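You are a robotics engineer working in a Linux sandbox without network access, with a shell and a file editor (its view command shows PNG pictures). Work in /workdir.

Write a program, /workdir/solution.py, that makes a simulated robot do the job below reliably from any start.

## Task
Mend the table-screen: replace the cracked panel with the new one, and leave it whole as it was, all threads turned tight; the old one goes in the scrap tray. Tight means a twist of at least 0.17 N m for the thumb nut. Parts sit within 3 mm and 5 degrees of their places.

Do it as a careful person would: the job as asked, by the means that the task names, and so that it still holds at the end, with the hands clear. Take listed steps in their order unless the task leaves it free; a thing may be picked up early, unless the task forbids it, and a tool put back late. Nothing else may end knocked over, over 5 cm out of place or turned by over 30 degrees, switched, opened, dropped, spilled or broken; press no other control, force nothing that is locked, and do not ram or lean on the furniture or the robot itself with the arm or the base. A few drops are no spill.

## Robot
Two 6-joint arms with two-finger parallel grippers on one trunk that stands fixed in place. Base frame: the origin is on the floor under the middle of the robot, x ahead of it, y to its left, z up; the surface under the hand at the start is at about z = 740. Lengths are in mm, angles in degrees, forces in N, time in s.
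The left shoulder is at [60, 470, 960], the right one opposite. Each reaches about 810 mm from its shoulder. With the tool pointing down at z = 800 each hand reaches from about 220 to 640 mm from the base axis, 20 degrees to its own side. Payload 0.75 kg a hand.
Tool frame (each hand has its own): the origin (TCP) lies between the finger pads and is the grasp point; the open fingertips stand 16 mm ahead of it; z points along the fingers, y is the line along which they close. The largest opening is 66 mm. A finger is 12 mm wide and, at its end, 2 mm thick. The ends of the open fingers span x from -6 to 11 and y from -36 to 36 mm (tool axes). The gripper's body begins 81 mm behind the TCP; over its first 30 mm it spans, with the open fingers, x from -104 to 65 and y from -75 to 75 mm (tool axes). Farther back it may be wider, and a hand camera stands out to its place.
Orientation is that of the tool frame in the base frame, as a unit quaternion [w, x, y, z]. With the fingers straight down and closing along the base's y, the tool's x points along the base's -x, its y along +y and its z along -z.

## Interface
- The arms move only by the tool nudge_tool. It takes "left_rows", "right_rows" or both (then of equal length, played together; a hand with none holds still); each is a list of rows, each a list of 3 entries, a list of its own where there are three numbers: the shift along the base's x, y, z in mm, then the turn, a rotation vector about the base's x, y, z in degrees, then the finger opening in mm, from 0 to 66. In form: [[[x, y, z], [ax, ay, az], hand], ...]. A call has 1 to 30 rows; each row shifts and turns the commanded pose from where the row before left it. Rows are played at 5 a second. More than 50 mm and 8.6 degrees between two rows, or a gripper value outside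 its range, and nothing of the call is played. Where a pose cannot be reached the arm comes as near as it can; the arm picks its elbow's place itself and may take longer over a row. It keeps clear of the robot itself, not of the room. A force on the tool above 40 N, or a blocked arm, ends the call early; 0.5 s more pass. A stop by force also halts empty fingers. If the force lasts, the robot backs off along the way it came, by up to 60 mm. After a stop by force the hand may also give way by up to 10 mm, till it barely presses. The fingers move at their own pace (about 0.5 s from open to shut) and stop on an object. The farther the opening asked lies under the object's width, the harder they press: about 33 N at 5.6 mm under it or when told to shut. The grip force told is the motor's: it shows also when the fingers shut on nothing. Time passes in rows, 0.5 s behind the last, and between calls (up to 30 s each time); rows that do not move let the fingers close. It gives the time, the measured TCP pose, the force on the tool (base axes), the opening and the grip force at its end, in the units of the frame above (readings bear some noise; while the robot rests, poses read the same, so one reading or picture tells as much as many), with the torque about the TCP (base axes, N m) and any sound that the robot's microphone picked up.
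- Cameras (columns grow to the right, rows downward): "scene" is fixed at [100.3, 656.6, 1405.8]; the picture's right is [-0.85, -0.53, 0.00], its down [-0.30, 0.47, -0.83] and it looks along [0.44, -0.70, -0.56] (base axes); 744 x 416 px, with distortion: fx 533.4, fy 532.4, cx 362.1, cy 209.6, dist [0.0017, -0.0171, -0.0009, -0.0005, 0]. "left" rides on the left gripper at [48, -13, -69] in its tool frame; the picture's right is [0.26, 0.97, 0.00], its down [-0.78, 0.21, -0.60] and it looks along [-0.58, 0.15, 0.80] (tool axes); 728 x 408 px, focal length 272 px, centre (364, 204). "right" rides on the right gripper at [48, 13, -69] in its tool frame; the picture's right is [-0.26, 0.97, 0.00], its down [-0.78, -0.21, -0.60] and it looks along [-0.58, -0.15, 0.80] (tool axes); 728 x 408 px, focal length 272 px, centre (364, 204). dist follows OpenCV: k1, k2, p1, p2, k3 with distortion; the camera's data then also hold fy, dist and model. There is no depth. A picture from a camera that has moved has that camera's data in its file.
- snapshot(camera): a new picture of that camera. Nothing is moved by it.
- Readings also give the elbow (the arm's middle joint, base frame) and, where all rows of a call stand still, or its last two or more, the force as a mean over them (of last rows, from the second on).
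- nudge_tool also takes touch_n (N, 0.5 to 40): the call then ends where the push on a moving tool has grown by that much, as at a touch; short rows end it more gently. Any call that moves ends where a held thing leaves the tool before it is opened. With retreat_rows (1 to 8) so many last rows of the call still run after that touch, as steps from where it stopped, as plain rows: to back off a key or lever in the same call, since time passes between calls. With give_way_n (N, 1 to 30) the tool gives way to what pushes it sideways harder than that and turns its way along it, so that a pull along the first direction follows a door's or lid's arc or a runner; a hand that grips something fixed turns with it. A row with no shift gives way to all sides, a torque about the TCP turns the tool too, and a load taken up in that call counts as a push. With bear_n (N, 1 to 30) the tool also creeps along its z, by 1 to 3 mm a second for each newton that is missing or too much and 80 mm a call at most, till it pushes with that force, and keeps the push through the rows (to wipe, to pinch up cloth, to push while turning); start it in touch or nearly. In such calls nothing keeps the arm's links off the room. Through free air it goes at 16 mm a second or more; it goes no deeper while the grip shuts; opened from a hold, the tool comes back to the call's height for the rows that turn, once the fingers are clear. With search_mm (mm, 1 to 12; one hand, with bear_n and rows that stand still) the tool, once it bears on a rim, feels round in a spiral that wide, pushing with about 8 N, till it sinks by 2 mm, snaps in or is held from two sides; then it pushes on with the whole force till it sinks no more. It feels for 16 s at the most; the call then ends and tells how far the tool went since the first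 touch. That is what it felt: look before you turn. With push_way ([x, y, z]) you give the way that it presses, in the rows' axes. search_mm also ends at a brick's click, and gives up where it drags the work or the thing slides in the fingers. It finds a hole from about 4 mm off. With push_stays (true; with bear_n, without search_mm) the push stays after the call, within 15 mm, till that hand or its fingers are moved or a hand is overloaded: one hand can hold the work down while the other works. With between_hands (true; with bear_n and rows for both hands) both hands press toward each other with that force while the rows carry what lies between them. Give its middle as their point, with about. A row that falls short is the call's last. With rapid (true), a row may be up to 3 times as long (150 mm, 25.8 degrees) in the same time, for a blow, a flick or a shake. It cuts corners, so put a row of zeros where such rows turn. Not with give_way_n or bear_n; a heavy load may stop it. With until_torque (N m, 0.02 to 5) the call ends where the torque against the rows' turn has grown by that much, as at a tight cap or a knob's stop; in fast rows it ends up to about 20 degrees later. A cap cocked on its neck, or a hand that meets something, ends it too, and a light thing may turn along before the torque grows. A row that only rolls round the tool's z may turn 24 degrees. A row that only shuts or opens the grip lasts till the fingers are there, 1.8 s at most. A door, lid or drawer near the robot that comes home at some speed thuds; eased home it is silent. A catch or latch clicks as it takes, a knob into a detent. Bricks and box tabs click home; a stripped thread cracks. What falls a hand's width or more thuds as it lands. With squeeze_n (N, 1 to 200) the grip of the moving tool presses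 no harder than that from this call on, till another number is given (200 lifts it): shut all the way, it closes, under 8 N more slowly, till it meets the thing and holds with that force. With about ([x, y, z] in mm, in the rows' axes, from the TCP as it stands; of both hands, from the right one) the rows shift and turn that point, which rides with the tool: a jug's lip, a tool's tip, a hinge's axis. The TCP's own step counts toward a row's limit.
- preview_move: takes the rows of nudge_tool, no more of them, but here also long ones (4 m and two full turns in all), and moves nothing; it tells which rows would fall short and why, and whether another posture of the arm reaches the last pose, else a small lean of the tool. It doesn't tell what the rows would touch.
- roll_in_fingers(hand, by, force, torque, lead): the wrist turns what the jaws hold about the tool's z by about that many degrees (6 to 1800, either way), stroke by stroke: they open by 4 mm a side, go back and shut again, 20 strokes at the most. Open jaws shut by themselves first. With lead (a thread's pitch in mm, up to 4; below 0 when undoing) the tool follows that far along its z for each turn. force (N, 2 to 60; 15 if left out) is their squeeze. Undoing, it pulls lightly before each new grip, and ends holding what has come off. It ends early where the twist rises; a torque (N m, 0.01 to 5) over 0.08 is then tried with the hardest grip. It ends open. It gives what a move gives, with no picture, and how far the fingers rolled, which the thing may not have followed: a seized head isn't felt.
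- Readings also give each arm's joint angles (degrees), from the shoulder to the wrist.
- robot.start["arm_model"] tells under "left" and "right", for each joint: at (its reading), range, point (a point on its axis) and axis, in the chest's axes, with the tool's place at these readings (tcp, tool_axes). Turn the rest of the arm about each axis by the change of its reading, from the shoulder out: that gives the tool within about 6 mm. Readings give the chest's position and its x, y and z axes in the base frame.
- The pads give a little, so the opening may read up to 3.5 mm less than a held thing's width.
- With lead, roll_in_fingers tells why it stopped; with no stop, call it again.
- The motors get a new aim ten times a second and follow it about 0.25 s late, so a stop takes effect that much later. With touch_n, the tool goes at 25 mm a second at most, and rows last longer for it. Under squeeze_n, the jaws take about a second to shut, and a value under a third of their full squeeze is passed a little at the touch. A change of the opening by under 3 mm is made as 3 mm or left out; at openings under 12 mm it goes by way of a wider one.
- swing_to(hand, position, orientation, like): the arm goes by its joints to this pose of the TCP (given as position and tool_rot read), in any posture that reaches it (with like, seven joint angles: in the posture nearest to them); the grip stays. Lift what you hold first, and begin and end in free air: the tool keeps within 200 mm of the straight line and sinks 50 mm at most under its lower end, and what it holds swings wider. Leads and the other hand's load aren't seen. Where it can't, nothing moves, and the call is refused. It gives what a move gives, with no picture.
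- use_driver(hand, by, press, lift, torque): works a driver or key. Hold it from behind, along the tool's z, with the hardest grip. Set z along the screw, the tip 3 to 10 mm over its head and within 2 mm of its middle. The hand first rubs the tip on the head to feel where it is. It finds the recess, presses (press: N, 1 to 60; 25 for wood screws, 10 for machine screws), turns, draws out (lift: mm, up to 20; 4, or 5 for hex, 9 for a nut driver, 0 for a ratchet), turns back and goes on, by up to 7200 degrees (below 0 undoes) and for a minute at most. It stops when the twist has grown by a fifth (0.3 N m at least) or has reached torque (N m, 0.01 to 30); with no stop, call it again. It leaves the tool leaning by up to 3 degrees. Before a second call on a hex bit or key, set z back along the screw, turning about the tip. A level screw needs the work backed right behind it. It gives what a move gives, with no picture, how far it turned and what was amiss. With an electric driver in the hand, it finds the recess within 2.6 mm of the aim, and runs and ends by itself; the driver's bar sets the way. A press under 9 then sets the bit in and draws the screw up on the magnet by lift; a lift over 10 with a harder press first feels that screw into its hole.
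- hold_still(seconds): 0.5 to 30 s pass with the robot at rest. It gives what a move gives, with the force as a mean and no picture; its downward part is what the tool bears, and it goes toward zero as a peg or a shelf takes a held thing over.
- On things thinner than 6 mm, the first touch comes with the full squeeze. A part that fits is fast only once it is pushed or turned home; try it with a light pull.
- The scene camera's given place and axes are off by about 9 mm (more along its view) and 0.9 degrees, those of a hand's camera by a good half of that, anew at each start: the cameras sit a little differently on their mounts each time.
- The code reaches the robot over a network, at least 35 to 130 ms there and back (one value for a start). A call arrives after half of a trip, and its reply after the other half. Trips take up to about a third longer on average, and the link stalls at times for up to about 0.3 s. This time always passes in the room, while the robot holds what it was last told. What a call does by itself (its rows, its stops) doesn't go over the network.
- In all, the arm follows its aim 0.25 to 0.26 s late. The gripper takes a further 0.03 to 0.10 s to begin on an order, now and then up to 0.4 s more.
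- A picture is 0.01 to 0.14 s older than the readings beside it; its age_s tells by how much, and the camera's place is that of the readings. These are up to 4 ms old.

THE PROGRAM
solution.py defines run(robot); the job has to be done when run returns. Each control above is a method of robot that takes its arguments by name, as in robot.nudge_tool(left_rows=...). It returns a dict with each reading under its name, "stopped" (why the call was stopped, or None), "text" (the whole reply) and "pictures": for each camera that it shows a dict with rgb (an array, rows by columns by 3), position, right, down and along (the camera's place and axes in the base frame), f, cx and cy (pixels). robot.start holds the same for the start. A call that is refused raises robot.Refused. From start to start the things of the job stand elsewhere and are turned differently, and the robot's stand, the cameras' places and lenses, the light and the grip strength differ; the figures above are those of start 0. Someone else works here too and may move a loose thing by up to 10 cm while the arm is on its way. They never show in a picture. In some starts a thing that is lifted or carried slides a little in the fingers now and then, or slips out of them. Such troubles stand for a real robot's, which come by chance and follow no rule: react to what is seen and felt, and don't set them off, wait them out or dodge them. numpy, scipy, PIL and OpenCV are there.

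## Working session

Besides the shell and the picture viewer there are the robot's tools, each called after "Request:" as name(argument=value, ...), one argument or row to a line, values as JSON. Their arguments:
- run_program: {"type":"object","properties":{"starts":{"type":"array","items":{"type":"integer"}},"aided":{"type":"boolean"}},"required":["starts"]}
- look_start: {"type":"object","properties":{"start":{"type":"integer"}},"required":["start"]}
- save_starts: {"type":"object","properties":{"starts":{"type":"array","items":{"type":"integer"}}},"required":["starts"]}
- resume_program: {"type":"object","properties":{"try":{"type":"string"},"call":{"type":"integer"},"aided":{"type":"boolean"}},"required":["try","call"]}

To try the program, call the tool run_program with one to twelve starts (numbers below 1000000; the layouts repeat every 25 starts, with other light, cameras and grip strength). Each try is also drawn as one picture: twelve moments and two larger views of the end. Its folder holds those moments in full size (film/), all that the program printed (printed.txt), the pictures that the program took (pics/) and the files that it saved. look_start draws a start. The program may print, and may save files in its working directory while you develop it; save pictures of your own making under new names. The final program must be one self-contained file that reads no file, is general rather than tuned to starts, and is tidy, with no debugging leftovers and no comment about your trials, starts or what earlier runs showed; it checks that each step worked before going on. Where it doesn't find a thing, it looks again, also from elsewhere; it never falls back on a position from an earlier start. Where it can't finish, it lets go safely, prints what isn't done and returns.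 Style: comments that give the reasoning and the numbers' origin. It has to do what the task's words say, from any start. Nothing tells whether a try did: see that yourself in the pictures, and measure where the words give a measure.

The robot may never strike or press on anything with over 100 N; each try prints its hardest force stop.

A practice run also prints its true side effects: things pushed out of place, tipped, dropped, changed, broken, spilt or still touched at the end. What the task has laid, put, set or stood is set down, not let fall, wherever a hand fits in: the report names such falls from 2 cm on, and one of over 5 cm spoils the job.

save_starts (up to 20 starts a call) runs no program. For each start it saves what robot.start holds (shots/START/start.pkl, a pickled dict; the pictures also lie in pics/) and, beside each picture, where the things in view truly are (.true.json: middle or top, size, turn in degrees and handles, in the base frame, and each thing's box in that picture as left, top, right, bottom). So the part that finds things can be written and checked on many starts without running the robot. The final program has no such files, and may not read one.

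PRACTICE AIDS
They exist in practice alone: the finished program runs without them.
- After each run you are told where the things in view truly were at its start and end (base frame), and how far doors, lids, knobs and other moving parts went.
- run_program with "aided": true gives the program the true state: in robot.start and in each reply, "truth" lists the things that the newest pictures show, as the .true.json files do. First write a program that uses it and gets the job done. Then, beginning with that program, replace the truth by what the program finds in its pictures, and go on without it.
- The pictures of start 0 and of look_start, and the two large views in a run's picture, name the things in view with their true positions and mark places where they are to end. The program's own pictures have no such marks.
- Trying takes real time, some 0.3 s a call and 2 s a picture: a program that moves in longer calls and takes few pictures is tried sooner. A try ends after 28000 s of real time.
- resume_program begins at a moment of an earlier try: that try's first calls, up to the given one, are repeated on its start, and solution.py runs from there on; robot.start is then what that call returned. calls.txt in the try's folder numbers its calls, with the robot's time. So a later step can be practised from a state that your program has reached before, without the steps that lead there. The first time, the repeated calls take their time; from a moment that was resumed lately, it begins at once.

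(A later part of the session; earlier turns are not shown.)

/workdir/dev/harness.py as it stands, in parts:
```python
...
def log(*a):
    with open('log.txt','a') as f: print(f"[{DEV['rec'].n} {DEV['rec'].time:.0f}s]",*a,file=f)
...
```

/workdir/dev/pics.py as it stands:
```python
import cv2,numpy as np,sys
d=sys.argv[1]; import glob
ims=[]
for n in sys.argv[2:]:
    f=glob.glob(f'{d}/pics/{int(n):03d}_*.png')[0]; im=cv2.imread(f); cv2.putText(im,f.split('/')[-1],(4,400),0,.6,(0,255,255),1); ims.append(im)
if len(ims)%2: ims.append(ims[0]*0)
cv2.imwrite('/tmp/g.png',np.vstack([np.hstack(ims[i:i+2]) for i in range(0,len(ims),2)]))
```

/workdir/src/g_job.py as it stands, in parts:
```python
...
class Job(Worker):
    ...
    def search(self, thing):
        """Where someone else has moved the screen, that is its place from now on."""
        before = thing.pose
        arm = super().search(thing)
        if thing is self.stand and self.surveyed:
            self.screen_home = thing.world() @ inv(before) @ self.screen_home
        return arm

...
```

```bash
cd /workdir; cat $(ls -d runs/* | tail -1)/log.txt | cut -d' ' -f3- | sed "s/the arm would meet the robot's body/B/;s/right/r/;s/left/l/" | paste - - - - - -
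```

```text
r 70 759 0 0 0 44 237.0 B	r 70 759 45 0 0 44 242.0 B	r 70 759 90 0 0 44 253.0 B	r 70 759 135 0 0 44 244.0 B	r 70 759 180 0 0 44 170.0 joint 6 at its end (1 is at the shoulder	r 70 759 -90 0 0 44 254.0 B
r 70 780 0 0 0 44 206.0 B	r 70 780 45 0 0 44 240.0 B	r 70 780 90 0 0 44 238.0 B	r 70 780 135 0 0 44 239.0 B	r 70 780 180 0 0 44 170.0 joint 6 at its end (1 is at the shoulder	r 70 780 -90 0 0 44 238.0 B
r 70 800 0 0 0 44 197.0 B	r 70 800 45 0 0 44 230.0 B	r 70 800 90 0 0 44 235.0 B	r 70 800 135 0 0 44 232.0 B	r 70 800 180 0 0 44 170.0 joint 6 at its end (1 is at the shoulder	r 70 800 -90 0 0 44 235.0 B
r 70 820 0 0 0 44 193.0 B	r 70 820 45 0 0 44 222.0 B	r 70 820 90 0 0 44 226.0 B	r 70 820 135 0 0 44 221.0 B	r 70 820 180 0 0 44 170.0 joint 6 at its end (1 is at the shoulder	r 70 820 -90 0 0 44 226.0 B
r 70 850 0 0 0 44 188.0 B	r 70 850 45 0 0 44 210.0 B	r 70 850 90 0 0 44 214.0 B	r 70 850 135 0 0 44 206.0 B	r 70 850 180 0 0 44 170.0 joint 6 at its end (1 is at the shoulder	r 70 850 -90 0 0 44 214.0 B
r 70 880 0 0 0 44 None 	r 70 880 45 0 0 44 None 	r 70 880 90 0 0 44 None 	r 70 880 135 0 0 44 None 	r 70 880 180 0 0 44 170.0 joint 6 at its end (1 is at the shoulder	r 70 880 -90 0 0 44 None 
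r -30 759 0 0 0 44 238.0 B	r -30 759 90 0 0 44 253.0 B	r -30 759 -90 0 0 44 254.0 B	r 70 759 0 0 0 44 237.0 B	r 70 759 90 0 0 44 253.0 B	r 70 759 -90 0 0 44 254.0 B
r 200 759 0 0 0 44 238.0 B	r 200 759 90 0 0 44 253.0 B	r 200 759 -90 0 0 44 253.0 B	r 300 759 0 0 0 44 238.0 B	r 300 759 90 0 0 44 253.0 B	r 300 759 -90 0 0 44 253.0 B
r 400 759 0 0 0 44 237.0 B	r 400 759 90 0 0 44 253.0 B	r 400 759 -90 0 0 44 254.0 B	r 70 759 0 -15 0 44 262.0 B	r 70 759 90 -15 0 44 276.0 B	r 70 759 -90 -15 0 44 276.0 B
r 70 759 0 8 0 44 199.0 B	r 70 759 90 8 0 44 231.0 B	r 70 759 -90 8 0 44 231.0 B	r 70 759 0 15 0 44 193.0 B	r 70 759 90 15 0 44 224.0 B	r 70 759 -90 15 0 44 224.0 B
r 70 759 0 25 0 44 187.0 B	r 70 759 90 25 0 44 217.0 B	r 70 759 -90 25 0 44 216.0 B	r 70 759 90 0 15 44 254.0 B	r 70 759 -90 0 15 44 254.0 B	r 70 759 90 0 30 44 254.0 B
r 70 759 -90 0 30 44 254.0 B	r 70 759 90 0 0 10 253.0 B	r 70 759 90 0 0 66 253.0 B	l -30 759 0 0 0 44 238.0 B	l -30 759 90 0 0 44 254.0 B	l -30 759 -90 0 0 44 253.0 B
l 70 759 0 0 0 44 237.0 B	l 70 759 90 0 0 44 254.0 B	l 70 759 -90 0 0 44 253.0 B	l 200 759 0 0 0 44 238.0 B	l 200 759 90 0 0 44 254.0 B	l 200 759 -90 0 0 44 253.0 B
l 300 759 0 0 0 44 238.0 B	l 300 759 90 0 0 44 253.0 B	l 300 759 -90 0 0 44 253.0 B	l 400 759 0 0 0 44 237.0 B	l 400 759 90 0 0 44 254.0 B	l 400 759 -90 0 0 44 253.0 B
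l 70 759 0 -15 0 44 262.0 B	l 70 759 90 -15 0 44 276.0 B	l 70 759 -90 -15 0 44 276.0 B	l 70 759 0 8 0 44 199.0 B	l 70 759 90 8 0 44 231.0 B	l 70 759 -90 8 0 44 231.0 B
l 70 759 0 15 0 44 193.0 B	l 70 759 90 15 0 44 224.0 B	l 70 759 -90 15 0 44 224.0 B	l 70 759 0 25 0 44 187.0 B	l 70 759 90 25 0 44 216.0 B	l 70 759 -90 25 0 44 217.0 B
l 70 759 90 0 15 44 254.0 B	l 70 759 -90 0 15 44 254.0 B	l 70 759 90 0 30 44 254.0 B	l 70 759 -90 0 30 44 254.0 B	l 70 759 90 0 0 10 254.0 B	l 70 759 90 0 0 66 254.0 B
```

```bash
cd /workdir; python3 dev/pics.py runs/050_start305 232 321 324 338 342 358 ; cat > /tmp/t.py <<'E'
import glob,re
for d in sorted(glob.glob('/workdir/runs/0[34]*/log.txt')):
    last={}
    for l in open(d):
        if 'DROP' in l and 'TEST' in l or 'left the tool' in l: last={}
        m=re.search(r'fit . [\d.]+ .* s\S+ (rail|nutL|nutR)\(([\d.]+),([-\d.]+),7[34]\d\.\d\|\S+ \S+ (\S+)\)',l)
        if m:
            p=tuple(float(m[k]) for k in(2,3,4))
            if m[1] in last and abs(p[0]-last[m[1]][0])+abs(p[1]-last[m[1]][1])>25: print(d[14:-8],m[1],last[m[1]],p)
            last[m[1]]=p
E
python3 /tmp/t.py
```

```text
034_start18 nutL (291.0, 139.6, 179.8) (281.1, 80.4, -0.1)
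037_start13 rail (281.2, -66.7, -0.4) (260.9, 2.2, 0.2)
037_start17 nutL (298.5, 129.1, 179.8) (325.0, 195.8, 0.4)
037_start6 nutR (320.2, -118.7, -179.9) (349.5, -65.1, -0.4)
042_start19 nutL (293.0, 144.7, 0.6) (274.9, 128.4, 89.6)
042_start20 nutL (365.1, 60.6, -1.2) (350.8, 38.7, -179.9)
042_start21 nutL (332.0, 345.7, 0.5) (361.6, 430.1, 90.0)
044_start16 nutL (330.2, 50.6, 179.9) (279.2, -34.9, -0.3)
045_start103 nutR (384.3, -101.6, -0.5) (332.0, -97.9, -179.7)
045_start103 rail (279.5, -39.5, 180.0) (260.3, 33.4, 0.1)
045_start112 rail (270.2, -31.1, -179.4) (260.1, -3.7, -179.7)
```

View /tmp/g.png

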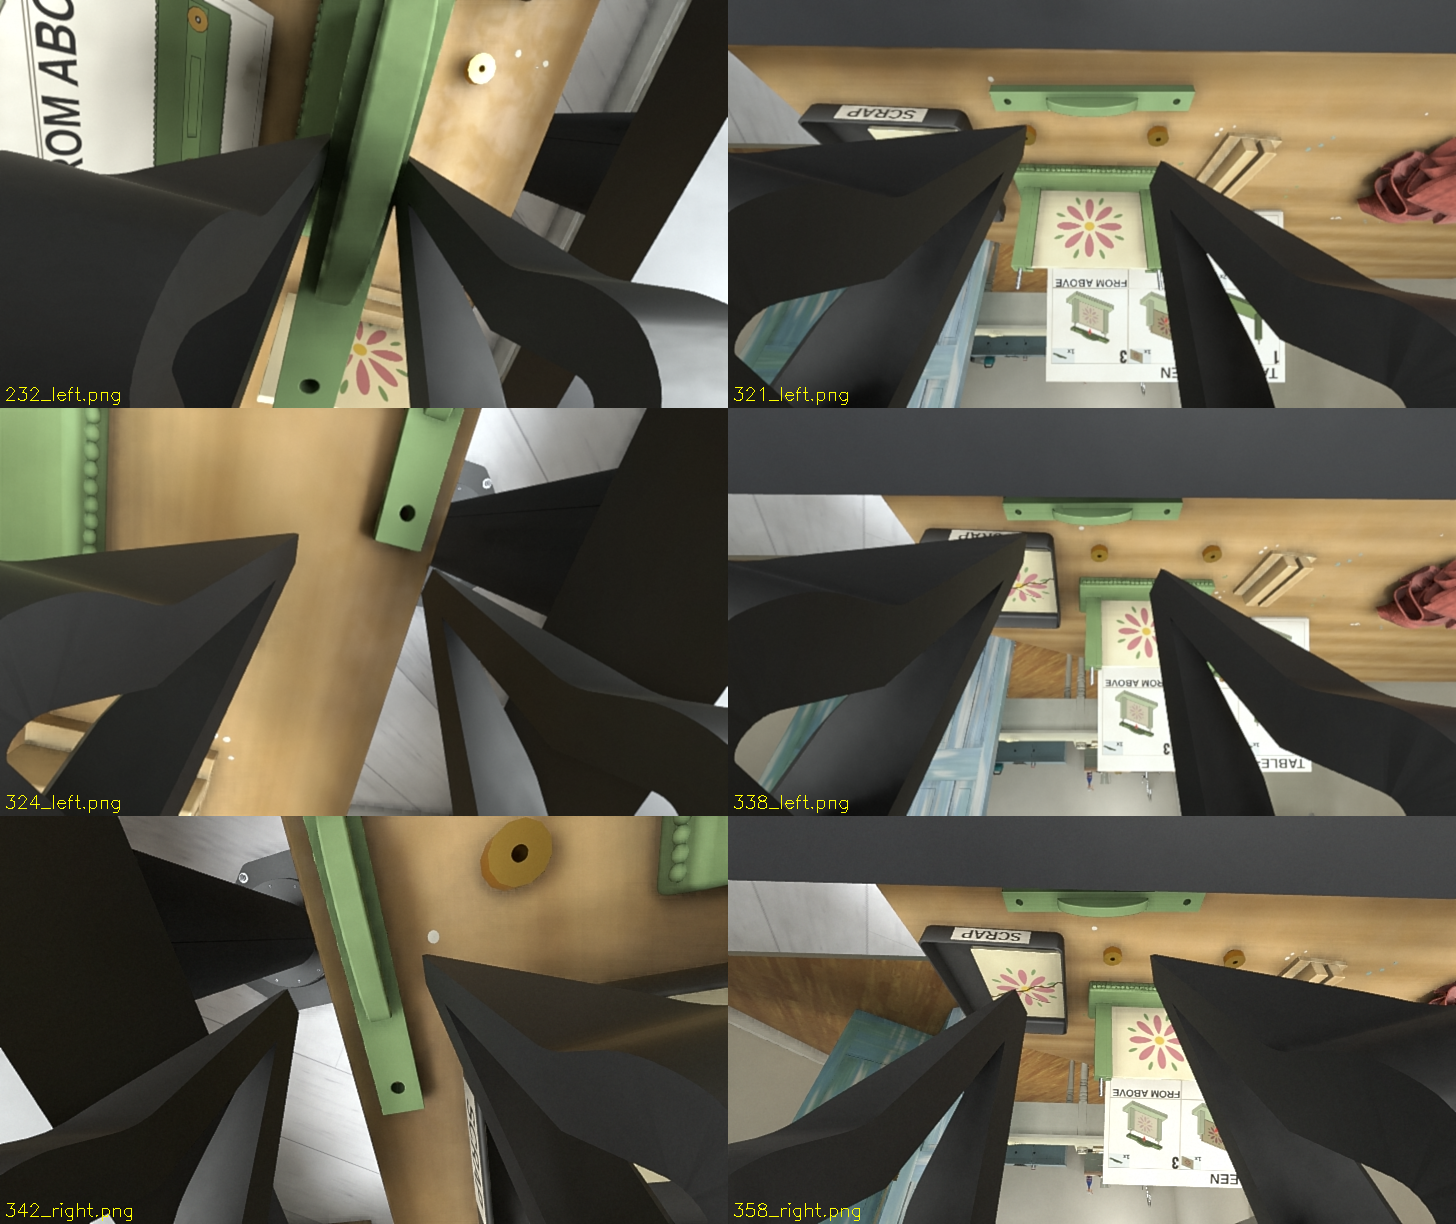

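```bash
cd /workdir; wc -l src/*.py; cat src/a_base.py src/b_shapes.py
```

```text
    88 src/a_base.py
   183 src/b_shapes.py
   255 src/c_camera.py
   315 src/d_arm.py
   402 src/e_scene.py
   286 src/f_work.py
   903 src/g_job.py
  2432 total
"""Mend the table-screen: nuts off, rail off, cracked panel out, new panel in, rail on, nuts tight.

The arms' readings are off by several degrees, while the panel has about 1 mm of play in its
grooves. So everything is steered by the hand cameras: the outlines of the known shapes are fitted
to each picture, and one Kalman filter turns the fits into the poses of the things and the errors
of the arms. Each step is chosen from where the parts are, so after a slip, or when someone has
moved a part, the program looks again and goes on from there.
"""
from contextlib import suppress
from functools import lru_cache
from itertools import product

import cv2
import numpy as np
from scipy.ndimage import map_coordinates
from scipy.spatial.transform import Rotation

# Lengths are in mm and angles in degrees. A pose is a 4 x 4 matrix. A twist is a small change
# of pose: three turns, then three shifts.
RAD = np.pi / 180
UP = np.array([0.0, 0.0, 1.0])
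DOWN = np.diag([-1.0, 1.0, -1.0])  # fingers straight down, closing along the base's y
inv = np.linalg.inv
norm = np.linalg.norm


class Trouble(Exception):
    """A step that did not work; the text says what was seen or felt."""


def turn(vector):
    return Rotation.from_rotvec(vector, degrees=True).as_matrix()


def turn_of(matrix):
    return Rotation.from_matrix(matrix).as_rotvec(degrees=True)


def pose(place=(0, 0, 0), axes=None):
    out = np.eye(4)
    out[:3, 3] = place
    if axes is not None:
        out[:3, :3] = axes
    return out


def upright(x, y, z, yaw):
    return pose((x, y, z), turn(UP * yaw))


def yaw_of(frame):
    return np.degrees(np.arctan2(frame[1, 0], frame[0, 0]))


def tilt_of(frame):
    return np.degrees(np.arccos(min(1.0, abs(frame[2, 2]))))


def shifted(frame, by):
    return pose(by) @ frame


def apply(frame, points):
    return np.asarray(points, float) @ frame[:3, :3].T + frame[:3, 3]


def between(start, end):
    """The twist from one pose to another, in base axes, about the poses' own origin."""
    return np.r_[turn_of(end[:3, :3] @ start[:3, :3].T), end[:3, 3] - start[:3, 3]]


def twisted(frame, twist):
    """The pose after a twist that is given in its own axes."""
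    return frame @ pose(twist[3:], turn(twist[:3]))


def carry(frame):
    """The matrix that restates a twist in the frame's own axes as one of its parent frame."""
    out = np.zeros((6, 6))
    out[:3, :3] = out[3:, 3:] = frame[:3, :3]
    out[3:, :3] = np.cross(frame[:3, 3], frame[:3, :3].T).T * RAD
    return out


def wrap(angle, period=360.0):
    return (angle + period / 2) % period - period / 2


# ---------------------------------------------------------------------------------------------
# Shapes. Each thing is a few convex prisms, sized from close pictures of it.
# ---------------------------------------------------------------------------------------------
NOTHING, GREEN, CREAM, BRASS, BLACK, WOOD, OTHER, STRIPE, PINK = range(9)

TABLE = 740.0
TABLE_FRONT = 210.0  # the robot's own stand reaches about this far
STUD_Y = 88.0       # the studs stand this far either side of the screen's middle
BASE_TOP = 20.0     # heights above the table: the foot of the panel,
POST_TOP = 140.0    # the posts' ends, on which the rail lies,
RAIL_TOP = 152.0    # the rail's top, on which the nuts bear,
STUD_TOP = 165.0    # and the tips of the studs
NUT_HIGH = 15.0
PANEL_HALF, PANEL_HIGH = 80.5, 118.0
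HOLDER_FLOOR = 8.0  # the new panel stands this high in its holder
TRAY_FLOOR, TRAY_RIM = 4.0, 30.0


class Prism:
    """A convex outline drawn out along one axis, with sample points on its edges and faces."""

    def __init__(self, outline, span, paint, axis=2, trust=1.0):
        outline = np.asarray(outline, float)
        following = np.roll(outline, -1, 0)
        if np.sum(outline[:, 0] * following[:, 1] - outline[:, 1] * following[:, 0]) < 0:
            outline = outline[::-1]
        n = len(outline)
        side = np.roll(outline, -1, 0) - outline
        outward = np.c_[side[:, 1], -side[:, 0]] / norm(side, axis=1)[:, None]
        low, high = sorted(span)
        self.corners = np.roll(np.r_[np.c_[outline, np.full(n, low)],
                                     np.c_[outline, np.full(n, high)]], axis + 1, 1)
        self.normals = np.roll(np.r_[np.c_[outward, np.zeros(n)], [[0, 0, -1], [0, 0, 1]]],
                               axis + 1, 1)
        self.levels = np.r_[(outward * outline).sum(1), -low, high]
        self.paint, self.trust = paint, trust
        self.middle = self.corners.mean(0)
        self.radius = norm(self.corners - self.middle, axis=1).max()
        # An edge is two corners and the two faces that meet in it; it gets a point every 4 mm.
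        i = np.arange(n)
        j = (i + 1) % n
        edges = np.r_[np.c_[i, j, i, np.full(n, n)], np.c_[i + n, j + n, i, np.full(n, n + 1)],
                      np.c_[j, j + n, i, j]]
        points, steps, faces = [], [], []
        for a, b, *pair in edges:
            along = self.corners[b] - self.corners[a]
            count = max(1, round(norm(along) / 4))
            points += [self.corners[a] + along * (k + 0.5) / count for k in range(count)]
            steps += [along / count] * count
            faces += [pair] * count
        self.points, self.steps, self.faces = np.array(points), np.array(steps), np.array(faces)

    def patches(self, random):
        """Random points on the faces, about one to 150 mm2, and their normals times their areas."""
        n = len(self.corners) // 2
        i = np.arange(n)
        j = (i + 1) % n
        triangles = np.r_[np.c_[i, j, j + n, i], np.c_[i, i + n, j + n, i],
                          np.c_[0 * i, i, j, 0 * i + n], np.c_[0 * i + n, i + n, j + n, 0 * i + n + 1]]
        corners = self.corners[triangles[:, :3]]
        areas = norm(np.cross(corners[:, 1] - corners[:, 0], corners[:, 2] - corners[:, 0]), axis=1) / 2
        count = int(np.clip(areas.sum() / 150, 40, 250))
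        pick = np.searchsorted(np.cumsum(areas), (np.arange(count) + 0.5) / count * areas.sum())
        points = np.einsum("nk,nkd->nd", random.dirichlet([1, 1, 1], count), corners[pick])
        return points, self.normals[triangles[pick, 3]] * areas.sum() / count

    def gap(self, points):
        """How far points (in the prism's frame) lie outside; never more than the true gap."""
        return (points @ self.normals.T - self.levels).max(-1)


def box(x, y, z, paint, trust=1.0):
    return Prism([(x[0], y[0]), (x[1], y[0]), (x[1], y[1]), (x[0], y[1])], z, paint, 2, trust)


def disc(y, radius, z, paint, trust=1.0, sides=32):
    angle = np.arange(sides) * 2 * np.pi / sides
    return Prism(np.c_[radius * np.cos(angle), y + radius * np.sin(angle)], z, paint, 2, trust)


def stand_shape():
    # The base's edges are rounded and its long sides are beaded, so its outline counts less.
    parts = [box((-40.1, 40.1), (-108.9, 108.9), (3, 17), GREEN, 0.4),
             box((-37, 37), (-106, 106), (0, BASE_TOP), GREEN, 0),
             box((-42, 42), (-105, 105), (7, 13), OTHER, 0)]
    height = (BASE_TOP, POST_TOP)
    for side in (1, -1):
        cheek = (side * 73.3, side * 81.5)
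        parts += [box((-10.7, 10.7), (side * 81.5, side * 97.7), height, GREEN),
                  box((-10.7, -3.6), cheek, height, GREEN), box((3.6, 10.7), cheek, height, GREEN),
                  disc(side * STUD_Y, 3, (POST_TOP, STUD_TOP), OTHER, 0, 8)]
    return parts


def rail_shape():
    angle = np.linspace(0, np.pi, 17)
    crest = np.c_[48 * np.cos(angle), 12 + 16.8 * np.sin(angle)]
    return [box((-11.8, 11.8), (-103.8, 103.8), (0.1, 11.9), GREEN),
            Prism(crest, (-5.2, 5.2), GREEN, 0, 0.4)]


HEAD = np.array([0, 0, 9.75])  # the middle of a nut's head


def nut_shape():
    # The twelve-sided head, 25 mm over its corners, is taken as round; a collar lies under it.
    return [disc(0, 12.2, (4.5, NUT_HIGH), BRASS), disc(0, 7.9, (0, 4.5), BRASS, 0.5, 16)]


def resting(shape, axes):
    """The pose of a shape that is turned so and lies on the plane z = 0, over the origin."""
    corners = np.concatenate([prism.corners for prism in shape]) @ axes.T
    return pose((*-(corners.min(0) + corners.max(0))[:2] / 2, -corners[:, 2].min()), axes)


# A nut comes to rest upright, upside down, on the rim of its head, or on both collar and rim.
NUT_LIES = [resting(nut_shape(), turn(UP * yaw) @ turn([0, tilt, 0]))
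            for tilt, yaw in [(0, 0), (180, 0), *product((90, 46), range(0, 360, 20))]]


def panel_shape():
    return [box((-3, 3), (-PANEL_HALF, PANEL_HALF), (0, PANEL_HIGH), CREAM)]


def flower_shape(side):
    """The eight petals painted on one face of a panel. They tell it from the leaflet's paper."""
    half = np.array([(11.6, 0.7), (18, 3.5), (24, 5.2), (31, 6.0), (37, 5.5), (42, 3.8), (45, 1.2)])
    petal = np.r_[half, half[::-1] * [1, -1]]
    return [Prism(petal @ turn(UP * angle)[:2, :2] + [0, PANEL_HIGH / 2], (side * 3, side * 3.02), PINK, 0, 0.25)
            for angle in range(0, 360, 45)]


FLOWERS = {side: flower_shape(side) for side in (1, -1)}
BLOOM = np.array([(0, y, PANEL_HIGH / 2 + z) for y, z in product(range(-40, 41, 8), repeat=2)
                  if 12 < np.hypot(y, z) < 42])  # points all over the flower
# Seen from right above, a panel's face may look like the table or like the panel's top; only the
# top's other edge is sure to show.
PANEL_FROM_ABOVE = [box((-3, 3), (-PANEL_HALF, PANEL_HALF), (PANEL_HIGH - 0.2, PANEL_HIGH), STRIPE),
                    box((-2.9, 2.9), (0.1 - PANEL_HALF, PANEL_HALF - 0.1), (0, PANEL_HIGH - 0.2), OTHER, 0)]


def holder_shape():
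    """The slotted holder, in the frame of the panel that stands in it."""
    return [box((-35, 35), (-50, 50), (-HOLDER_FLOOR, 0), WOOD, 0),
            box((-20, 20), (-50, 50), (0, 30 - HOLDER_FLOOR), WOOD, 0)]


def tray_shape():
    """220 x 170 mm, long side along x, with rounded corners."""
    outline = [(sx * x, sy * y) for sx, sy, order in ((1, 1, 1), (-1, 1, -1), (-1, -1, 1), (1, -1, -1))
               for x, y in ((110, 74), (107, 82), (99, 85))[::order]]
    walls = [box((-98, 98), (side * 81, side * 84.5), (1, TRAY_RIM - 0.5), BLACK, 0) for side in (1, -1)]
    walls += [box((side * 106, side * 109.5), (-73, 73), (1, TRAY_RIM - 0.5), BLACK, 0) for side in (1, -1)]
    return [Prism(outline, (0, TRAY_RIM), BLACK, 2, 0.3)] + walls


def leaflet_shape():
    """The room that is left to the leaflet, which leans back behind the screen (screen's frame)."""
    return [Prism([(0, 60), (280, 208), (280, 260), (0, 260)], (-150, 330), NOTHING, 1, 0)]


PLATFORM = box((0, 160), (-400, 400), (780, 880), OTHER, 0)  # the front of what bears the arms


GRIPPER_BODY = [box((-104, 65), (-75, 75), (-111, -81), OTHER, 0),  # with its wrist and its camera
                box((-104, 80), (-80, 80), (-150, -111), OTHER, 0),
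                box((-50, 50), (-50, 50), (-240, -150), OTHER, 0),
                box((30, 75), (-40, 40), (-81, -58), OTHER, 0)]


@lru_cache
def gripper_shape(opening):
    """A gripper with its fingers so far open, in its tool frame."""
    parts = list(GRIPPER_BODY)
    for side in (1, -1):
        inner = side * opening / 2
        parts += [Prism([(16, -2), (16, 9), (0, 12), (0, -8)], (inner, inner + side * 9), OTHER, 1, 0),
                  Prism([(0, -8), (0, 12), (-27, 18), (-27, -17)], (inner, inner + side * 21), OTHER, 1, 0),
                  Prism([(-27, -17), (-27, 18), (-42, 24), (-81, 24), (-81, -35)],
                        (inner + side * 3, inner + side * 45), OTHER, 1, 0)]
    return parts
```

```bash
cd /workdir; cat src/d_arm.py
```

```text
# ---------------------------------------------------------------------------------------------
# Arms
# ---------------------------------------------------------------------------------------------
JOINTS = [0, 1, 3, 4, 5, 6]  # of the seven that are read; the third is fixed
# From shoulder to wrist is 606 mm with the elbow straight. The last 13 mm take 24 degrees of
# the elbow, where the arm is no longer to be steered finely.
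REACH = 593.0


class Friction:
    """How far each joint stops short of its aim: a sag by its load, and friction against its way.

    The lag is the sum of five terms, each with a factor that a Kalman filter learns: the load,
    the way, the way times the load, and two more that hold only near the present posture.
    """
    HALF = np.array([0.17, 0.75, 0.4, 0.2, 0.2, 0.22])  # usual friction, in degrees of lag

    def __init__(self):
        self.factors = np.zeros((6, 5))
        self.factors[:, 1] = self.HALF
        self.factors[1:3, 0] = 0.6
        self.cov = np.array([np.diag(np.square(half * np.array([1, 0.4, 0.3, 0.3, 0.1]))) for half in self.HALF])

    @staticmethod
    def terms(load, way):
        return np.c_[load, way, way * np.abs(load), np.ones(6), way]

    def lag(self, load, way):
        return (self.terms(load, way) * self.factors).sum(1)

    def forget(self, travel):
        """What holds near one posture fades over some 20 degrees of travel."""
        kept = np.exp(-travel / 20)
        fade = np.array([1, 1, 1, kept, kept])
        self.factors *= fade
        self.cov *= np.outer(fade, fade)
        self.cov += (1.01 - kept ** 2) * self.HALF[:, None, None] ** 2 * np.diag([0, 0, 0, 0.2, 0.1]) ** 2

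    def learn(self, load, way, lag, moved):
        terms = self.terms(load, way)
        miss = np.clip(lag - self.lag(load, way), -1, 1)
        for j in np.flatnonzero(way):
            if abs(moved[j]) < 0.01:
                miss[j] += 0.15 * way[j] * self.HALF[j]  # it has not moved: the friction is still higher
            gain = self.cov[j] @ terms[j] / (terms[j] @ self.cov[j] @ terms[j] + 0.1 ** 2)
            self.factors[j] += gain * miss[j]
            self.cov[j] -= np.outer(gain, terms[j] @ self.cov[j])


class Arm:
    """One arm. Joint readings are off by constant offsets, which the Scene learns from pictures.

    Each joint also stops short of its aim by its friction, up to a degree (8 mm at the hand).
    The arm keeps track of its aim and of that lag both ways, and aims beyond by just as much.
    """

    def __init__(self, robot, name):
        start = robot.start
        model = start["arm_model"][name]
        chest = pose(start["chest position"], np.array(start["chest axes"]).T)
        self.robot, self.name = robot, name
        self.side = 1 if name == "left" else -1
        self.axes = np.array(model["axis"])[JOINTS] @ chest[:3, :3].T
        self.axes /= norm(self.axes, axis=1)[:, None]
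        self.pivots = apply(chest, np.array(model["point"])[JOINTS])
        self.at = np.array(model["at"])[JOINTS]
        self.limits = np.array(model["range"])[JOINTS]
        self.rest = chest @ pose(model["tcp"], Rotation.from_matrix(np.array(model["tool_axes"]).T).as_matrix())
        self.shoulder = self.pivots[1]
        self.hand_length = norm(self.rest[:3, 3] - self.pivots[4])
        self.spin = np.sign(self.axes[5] @ self.rest[:3, 2])  # the last joint's way about the tool's z
        self.offsets = np.zeros(6)
        self.slack = np.eye(4)  # what the offsets leave unexplained at this posture
        self.travel = 0.0       # joint travel since the last picture
        self.missed = []        # postures of which it fell short, as it keeps clear of the robot itself
        self.read(start)
        self.camera = Camera(start["pictures"][name], self.world())
        self.first_shot = start["pictures"][name]["rgb"], self.width, self.world()
        self.opening = 66.0
        self.friction = Friction()
        self.aim, self.command = self.q.copy(), self.forward(self.q)[0]

    # -- geometry --

    def forward(self, q):
        """The tool's pose at these joint angles, and its twist for a degree of each joint."""
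        frame, axes, pivots = np.eye(4), [], []
        for axis, pivot, spin in zip(self.axes, self.pivots, turn(self.axes * (q - self.at)[:, None])):
            axes.append(frame[:3, :3] @ axis)
            pivots.append(frame[:3, :3] @ pivot + frame[:3, 3])
            frame = frame @ pose(pivot - spin @ pivot, spin)
        tool = frame @ self.rest
        return tool, np.r_[np.array(axes).T, np.cross(axes, tool[:3, 3] - np.array(pivots)).T * RAD]

    def stretch(self, tool):
        return norm(tool[:3, 3] - self.hand_length * tool[:3, 2] - self.shoulder)

    def solve(self, tool, seed):
        """The joint angles nearest to the seed that give this pose, or None."""
        if self.stretch(tool) > REACH + 10:
            return None
        q = np.array(seed, float)
        scale = np.array([4, 4, 4, 1, 1, 1.0])
        for _ in range(60):
            now, slopes = self.forward(q)
            miss = between(now, tool) * scale
            if norm(miss) < 0.01:
                return q
            slopes = slopes * scale[:, None]
            step = np.linalg.solve(slopes.T @ slopes + 0.01 * np.eye(6), slopes.T @ miss)
            q += step * min(1, 15 / np.abs(step).max())
        return None

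    def posture(self, tool, seed=None):
        """Joint readings that put the tool truly there, clear of the joints' limits, or None."""
        if seed is None:
            # Elbow up and wrist bent down, with the waist turned to the wrist.
            wrist = tool[:3, 3] - self.hand_length * tool[:3, 2] - self.shoulder
            waist = np.degrees(np.arctan2(wrist[1], wrist[0])) * self.axes[0, 2]
            seed = [waist, 20, 70, 0, 80, 0]
            seed[5] = np.clip(between(self.forward(seed)[0], tool)[:3] @ tool[:3, 2] * self.spin, -150, 150)
        q = self.solve(tool @ inv(self.slack), seed + self.offsets)
        if q is None:
            return None
        q -= self.offsets
        if abs(q[5]) > 180:
            q[5] = wrap(q[5])
        inside = (q > self.limits[:, 0] + 2).all() and (q < self.limits[:, 1] - 2).all()
        return q if inside and sum(np.abs(q - missed).max() < 8 for missed in self.missed) < 2 else None

    def tool_at(self, q):
        return self.forward(q + self.offsets)[0] @ self.slack

    def world(self):
        return self.tool_at(self.q)

    def read(self, reply):
        def get(key):
            return np.array(reply[self.name + "_" + key], float)
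        # Angles are told to 0.1 degree, the place to 0.1 mm: together they are finer than either.
        told = pose(get("position"), Rotation.from_quat(np.roll(get("tool_rot"), -1)).as_matrix())
        q = get("joint angles")[JOINTS]
        tool, slopes = self.forward(q)
        weight = np.array([0.25, 0.25, 0.25, 0.1, 0.1, 0.1])
        q += np.linalg.solve(slopes.T @ (slopes * weight[:, None]) + np.eye(6),
                             slopes.T @ (weight * between(tool, told)))
        if hasattr(self, "q"):
            self.travel += norm((q - self.q) * [1, 1, 1, 1, 1, 0.3])
        self.q = q
        self.width, self.squeeze = float(get("grip_width")), float(get("grasp_force"))
        self.twist = float(get("torque") @ told[:3, 2])

    # -- motion --

    def loads(self, q):
        """Gravity's torque on each joint, as a share of about the most that it can be."""
        tool, slopes = self.forward(q)
        sink = slopes[5] / RAD + np.cross(slopes[:3].T, -0.6 * self.hand_length * tool[:3, 2])[:, 2]
        return sink / [530, 530, 300, 80, 80, 80]

    def row_to(self, aim, opening):
        """The row that takes the command to this aim. The robot rounds shifts to 0.1 mm."""
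        step = between(self.command, self.forward(aim)[0])
        shift, spin = np.round(step[3:], 1), np.round(step[:3], 2)
        self.command = pose(self.command[:3, 3] + shift, turn(spin) @ self.command[:3, :3])
        self.aim, self.opening = np.array(aim), opening
        return [shift.tolist(), spin.tolist(), float(opening)]

    def send(self, aims, opening=None, **options):
        """Play joint aims, one a row."""
        opening = self.opening if opening is None else opening
        aims = [part for last, aim in zip([self.aim] + aims, aims) for part in self.split(last, aim)]
        for k in range(0, len(aims), 30):
            rows = [self.row_to(aim, opening) for aim in aims[k:k + 30]]
            reply = self.robot.nudge_tool(**{self.name + "_rows": rows}, **options)
            self.read(reply)
            if reply["stopped"]:
                # A stop leaves the robot's aim unknown; a swing to where the arm is sets it anew.
                self.swing(self.at_ease())
                raise Trouble(f"the {self.name} arm was {reply['stopped']}")

    def swing(self, q):
        """Go to these joint readings by swing_to, which makes the robot's aim known."""
        told = self.forward(q)[0]
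        quaternion = np.roll(Rotation.from_matrix(told[:3, :3]).as_quat(), 1)
        self.read(self.robot.swing_to(hand=self.name, position=told[:3, 3].tolist(),
                                      orientation=quaternion.tolist(), like=np.insert(q, 2, 0).tolist()))
        self.aim, self.command = np.array(q), told

    def follow(self, path, learn=True, ease=True):
        """Go through these joint readings, one a row. Then ease the joints, or else keep pushing."""
        before = self.q.copy()
        steps = np.diff([before] + list(path), axis=0)
        # A joint that has under 0.04 degrees to go (0.3 mm at the hand) is left alone.
        live = np.abs(np.array(path) - before).max(0) > 0.04
        way, aims = np.zeros(6), []
        for k, q in enumerate(path):
            ahead = steps[k:k + 2].sum(0)
            way = np.where(live & (np.abs(ahead) > 0.003), np.sign(ahead), way)
            lag = self.friction.lag(self.loads(q), way)
            if k == 0 and len(path) > 1:
                aims.append(before + lag)  # the first row only takes up the friction
            aims.append(q + lag)
        pull, load = aims[-1], self.loads(path[-1])
        aims += [pull, path[-1] + self.friction.lag(load, 0 * way) if ease else pull]
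        self.send(aims)
        if np.abs(self.q - path[-1]).max() > 6:
            self.missed.append(path[-1])
            self.swing(self.at_ease())
            raise Trouble(f"the {self.name} arm fell short")
        self.friction.forget(norm(self.q - before))
        if learn:
            self.friction.learn(load, way, pull - self.q, self.q - before)

    def split(self, start, aim):
        """Aims that lead on to this one by steps within a row's 50 mm and 8.6 degrees."""
        step = between(self.forward(start)[0], self.forward(aim)[0])
        only_rolls = norm((aim - start)[:5]) < 1e-6
        if norm(step[:3]) < (23.5 if only_rolls else 8.5) and norm(step[3:]) < 49:
            return [aim]
        middle = (start + aim) / 2
        return self.split(start, middle) + self.split(middle, aim)

    @staticmethod
    def paced(count):
        """Fractions of the way for so many full rows, with a gentle start and end."""
        pace = np.array([1.0] if count <= 1 else [0.5] + [1.0] * (count - 1) + [0.5, 0.2])
        return np.cumsum(pace) / pace.sum()

    def straight(self, start, goal, speed):
        """The tool's poses, one a row, on a straight line (speed in mm/s)."""
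        step = between(start, goal)
        count = int(np.ceil(5 * max(norm(step[3:]) / speed, norm(step[:3]) / 30)))
        return [pose(start[:3, 3] + part * step[3:], turn(part * step[:3]) @ start[:3, :3])
                for part in self.paced(count)]

    def trace(self, tools, q):
        """The postures that lead on from this one through these poses without a jump, or None."""
        path = [q]
        for tool in tools:
            path.append(self.posture(tool, path[-1]))
            if path[-1] is None or np.abs(path[-1] - path[-2]).max() > 60:
                return None
        return path[1:]

    def smooth(self, stops):
        """If straight lines through these poses keep well off the joints' limits and a straight wrist."""
        q = self.posture(stops[0])
        tools = [tool for start, goal in zip(stops, stops[1:]) for tool in self.straight(start, goal, 150)]
        path = None if q is None else self.trace(tools, q)
        return path is not None and all(q[4] > 20 and (np.abs(q - self.limits.T) > 8).all() for q in path)

    def line(self, goal, speed=100.0, **manner):
        path = self.trace(self.straight(self.world(), goal, speed), self.q)
        if path is None:
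            raise Trouble(f"the {self.name} arm can't reach {np.round(goal[:3, 3])}")
        self.follow(path, **manner)

    def touch_down(self, goal, beyond):
        """Lower the tool by short steps toward a pose till it is held up. False if it sinks this far past.

        Friction hides a light touch from the force reading, but the soft arm simply stays behind.
        Friction alone may hold a step up too, so a stall well above the goal has to come twice.
        """
        # Near its shoulder the arm is stiffer, and the steps are shorter.
        step, stalls = min(5, norm((goal[:3, 3] - self.shoulder)[:2]) / 80), 0
        while True:
            height = self.world()[2, 3] - goal[2, 3]
            if height < -beyond or stalls > (height > 2):
                return height >= -beyond
            self.line(shifted(goal, UP * (height - step * (1 + 0.4 * stalls))), 25, learn=False)
            stalls = stalls + 1 if self.world()[2, 3] - goal[2, 3] > height - 0.3 * step else 0

    def joint_path(self, start, stop, speed=200.0):
        """Rows from one posture to another by the joints, which keeps them inside their limits."""
        here = self.tool_at(start)
        step = between(here, self.tool_at(stop))
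        rows = max(5 * norm(step[3:]) / speed, norm(step[:3]) / 7.5, np.abs(stop - start).max() / 7.5)
        path = []
        for part in self.paced(int(np.ceil(rows))):
            q = start + (stop - start) * part
            # Where the hand doesn't turn, it is mostly close to something, and goes straight.
            straight = None if norm(step[:3]) > 1 else self.posture(shifted(here, part * step[3:]), q)
            path.append(q if straight is None else straight)
        return path

    def settle(self, goal, within=0.8, tries=3):
        """Correct till the tool is at the goal. Returns how far off it stays.

        A small move ends about 1 mm from its aim, by chance, so it is simply made again.
        """
        for k in range(tries + 1):
            miss = between(self.world(), goal)
            off = max(norm(miss[3:] * [1, 1, 0.6]), 1.2 * norm(miss[:3]))
            if off < within or k == tries:
                return off
            self.line(goal, 30)

    def at_ease(self):
        """The aim at which the joints stay where they are, and push on nothing."""
        return self.q + self.friction.lag(self.loads(self.q), np.zeros(6))

    def relax(self):
        self.send([self.at_ease()])

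    def grip(self, opening, force=None):
        self.send([self.aim], opening, **({} if force is None else {"squeeze_n": force}))

    def roll(self, to):
        """Turn the last joint alone, so that friction holds the rest of the arm where it is."""
        start, by = self.aim.copy(), to - self.aim[5]
        count = max(1, int(np.ceil(abs(by) / 23)))
        self.send([start + [0, 0, 0, 0, 0, by * (k + 1) / count] for k in range(count)])
```

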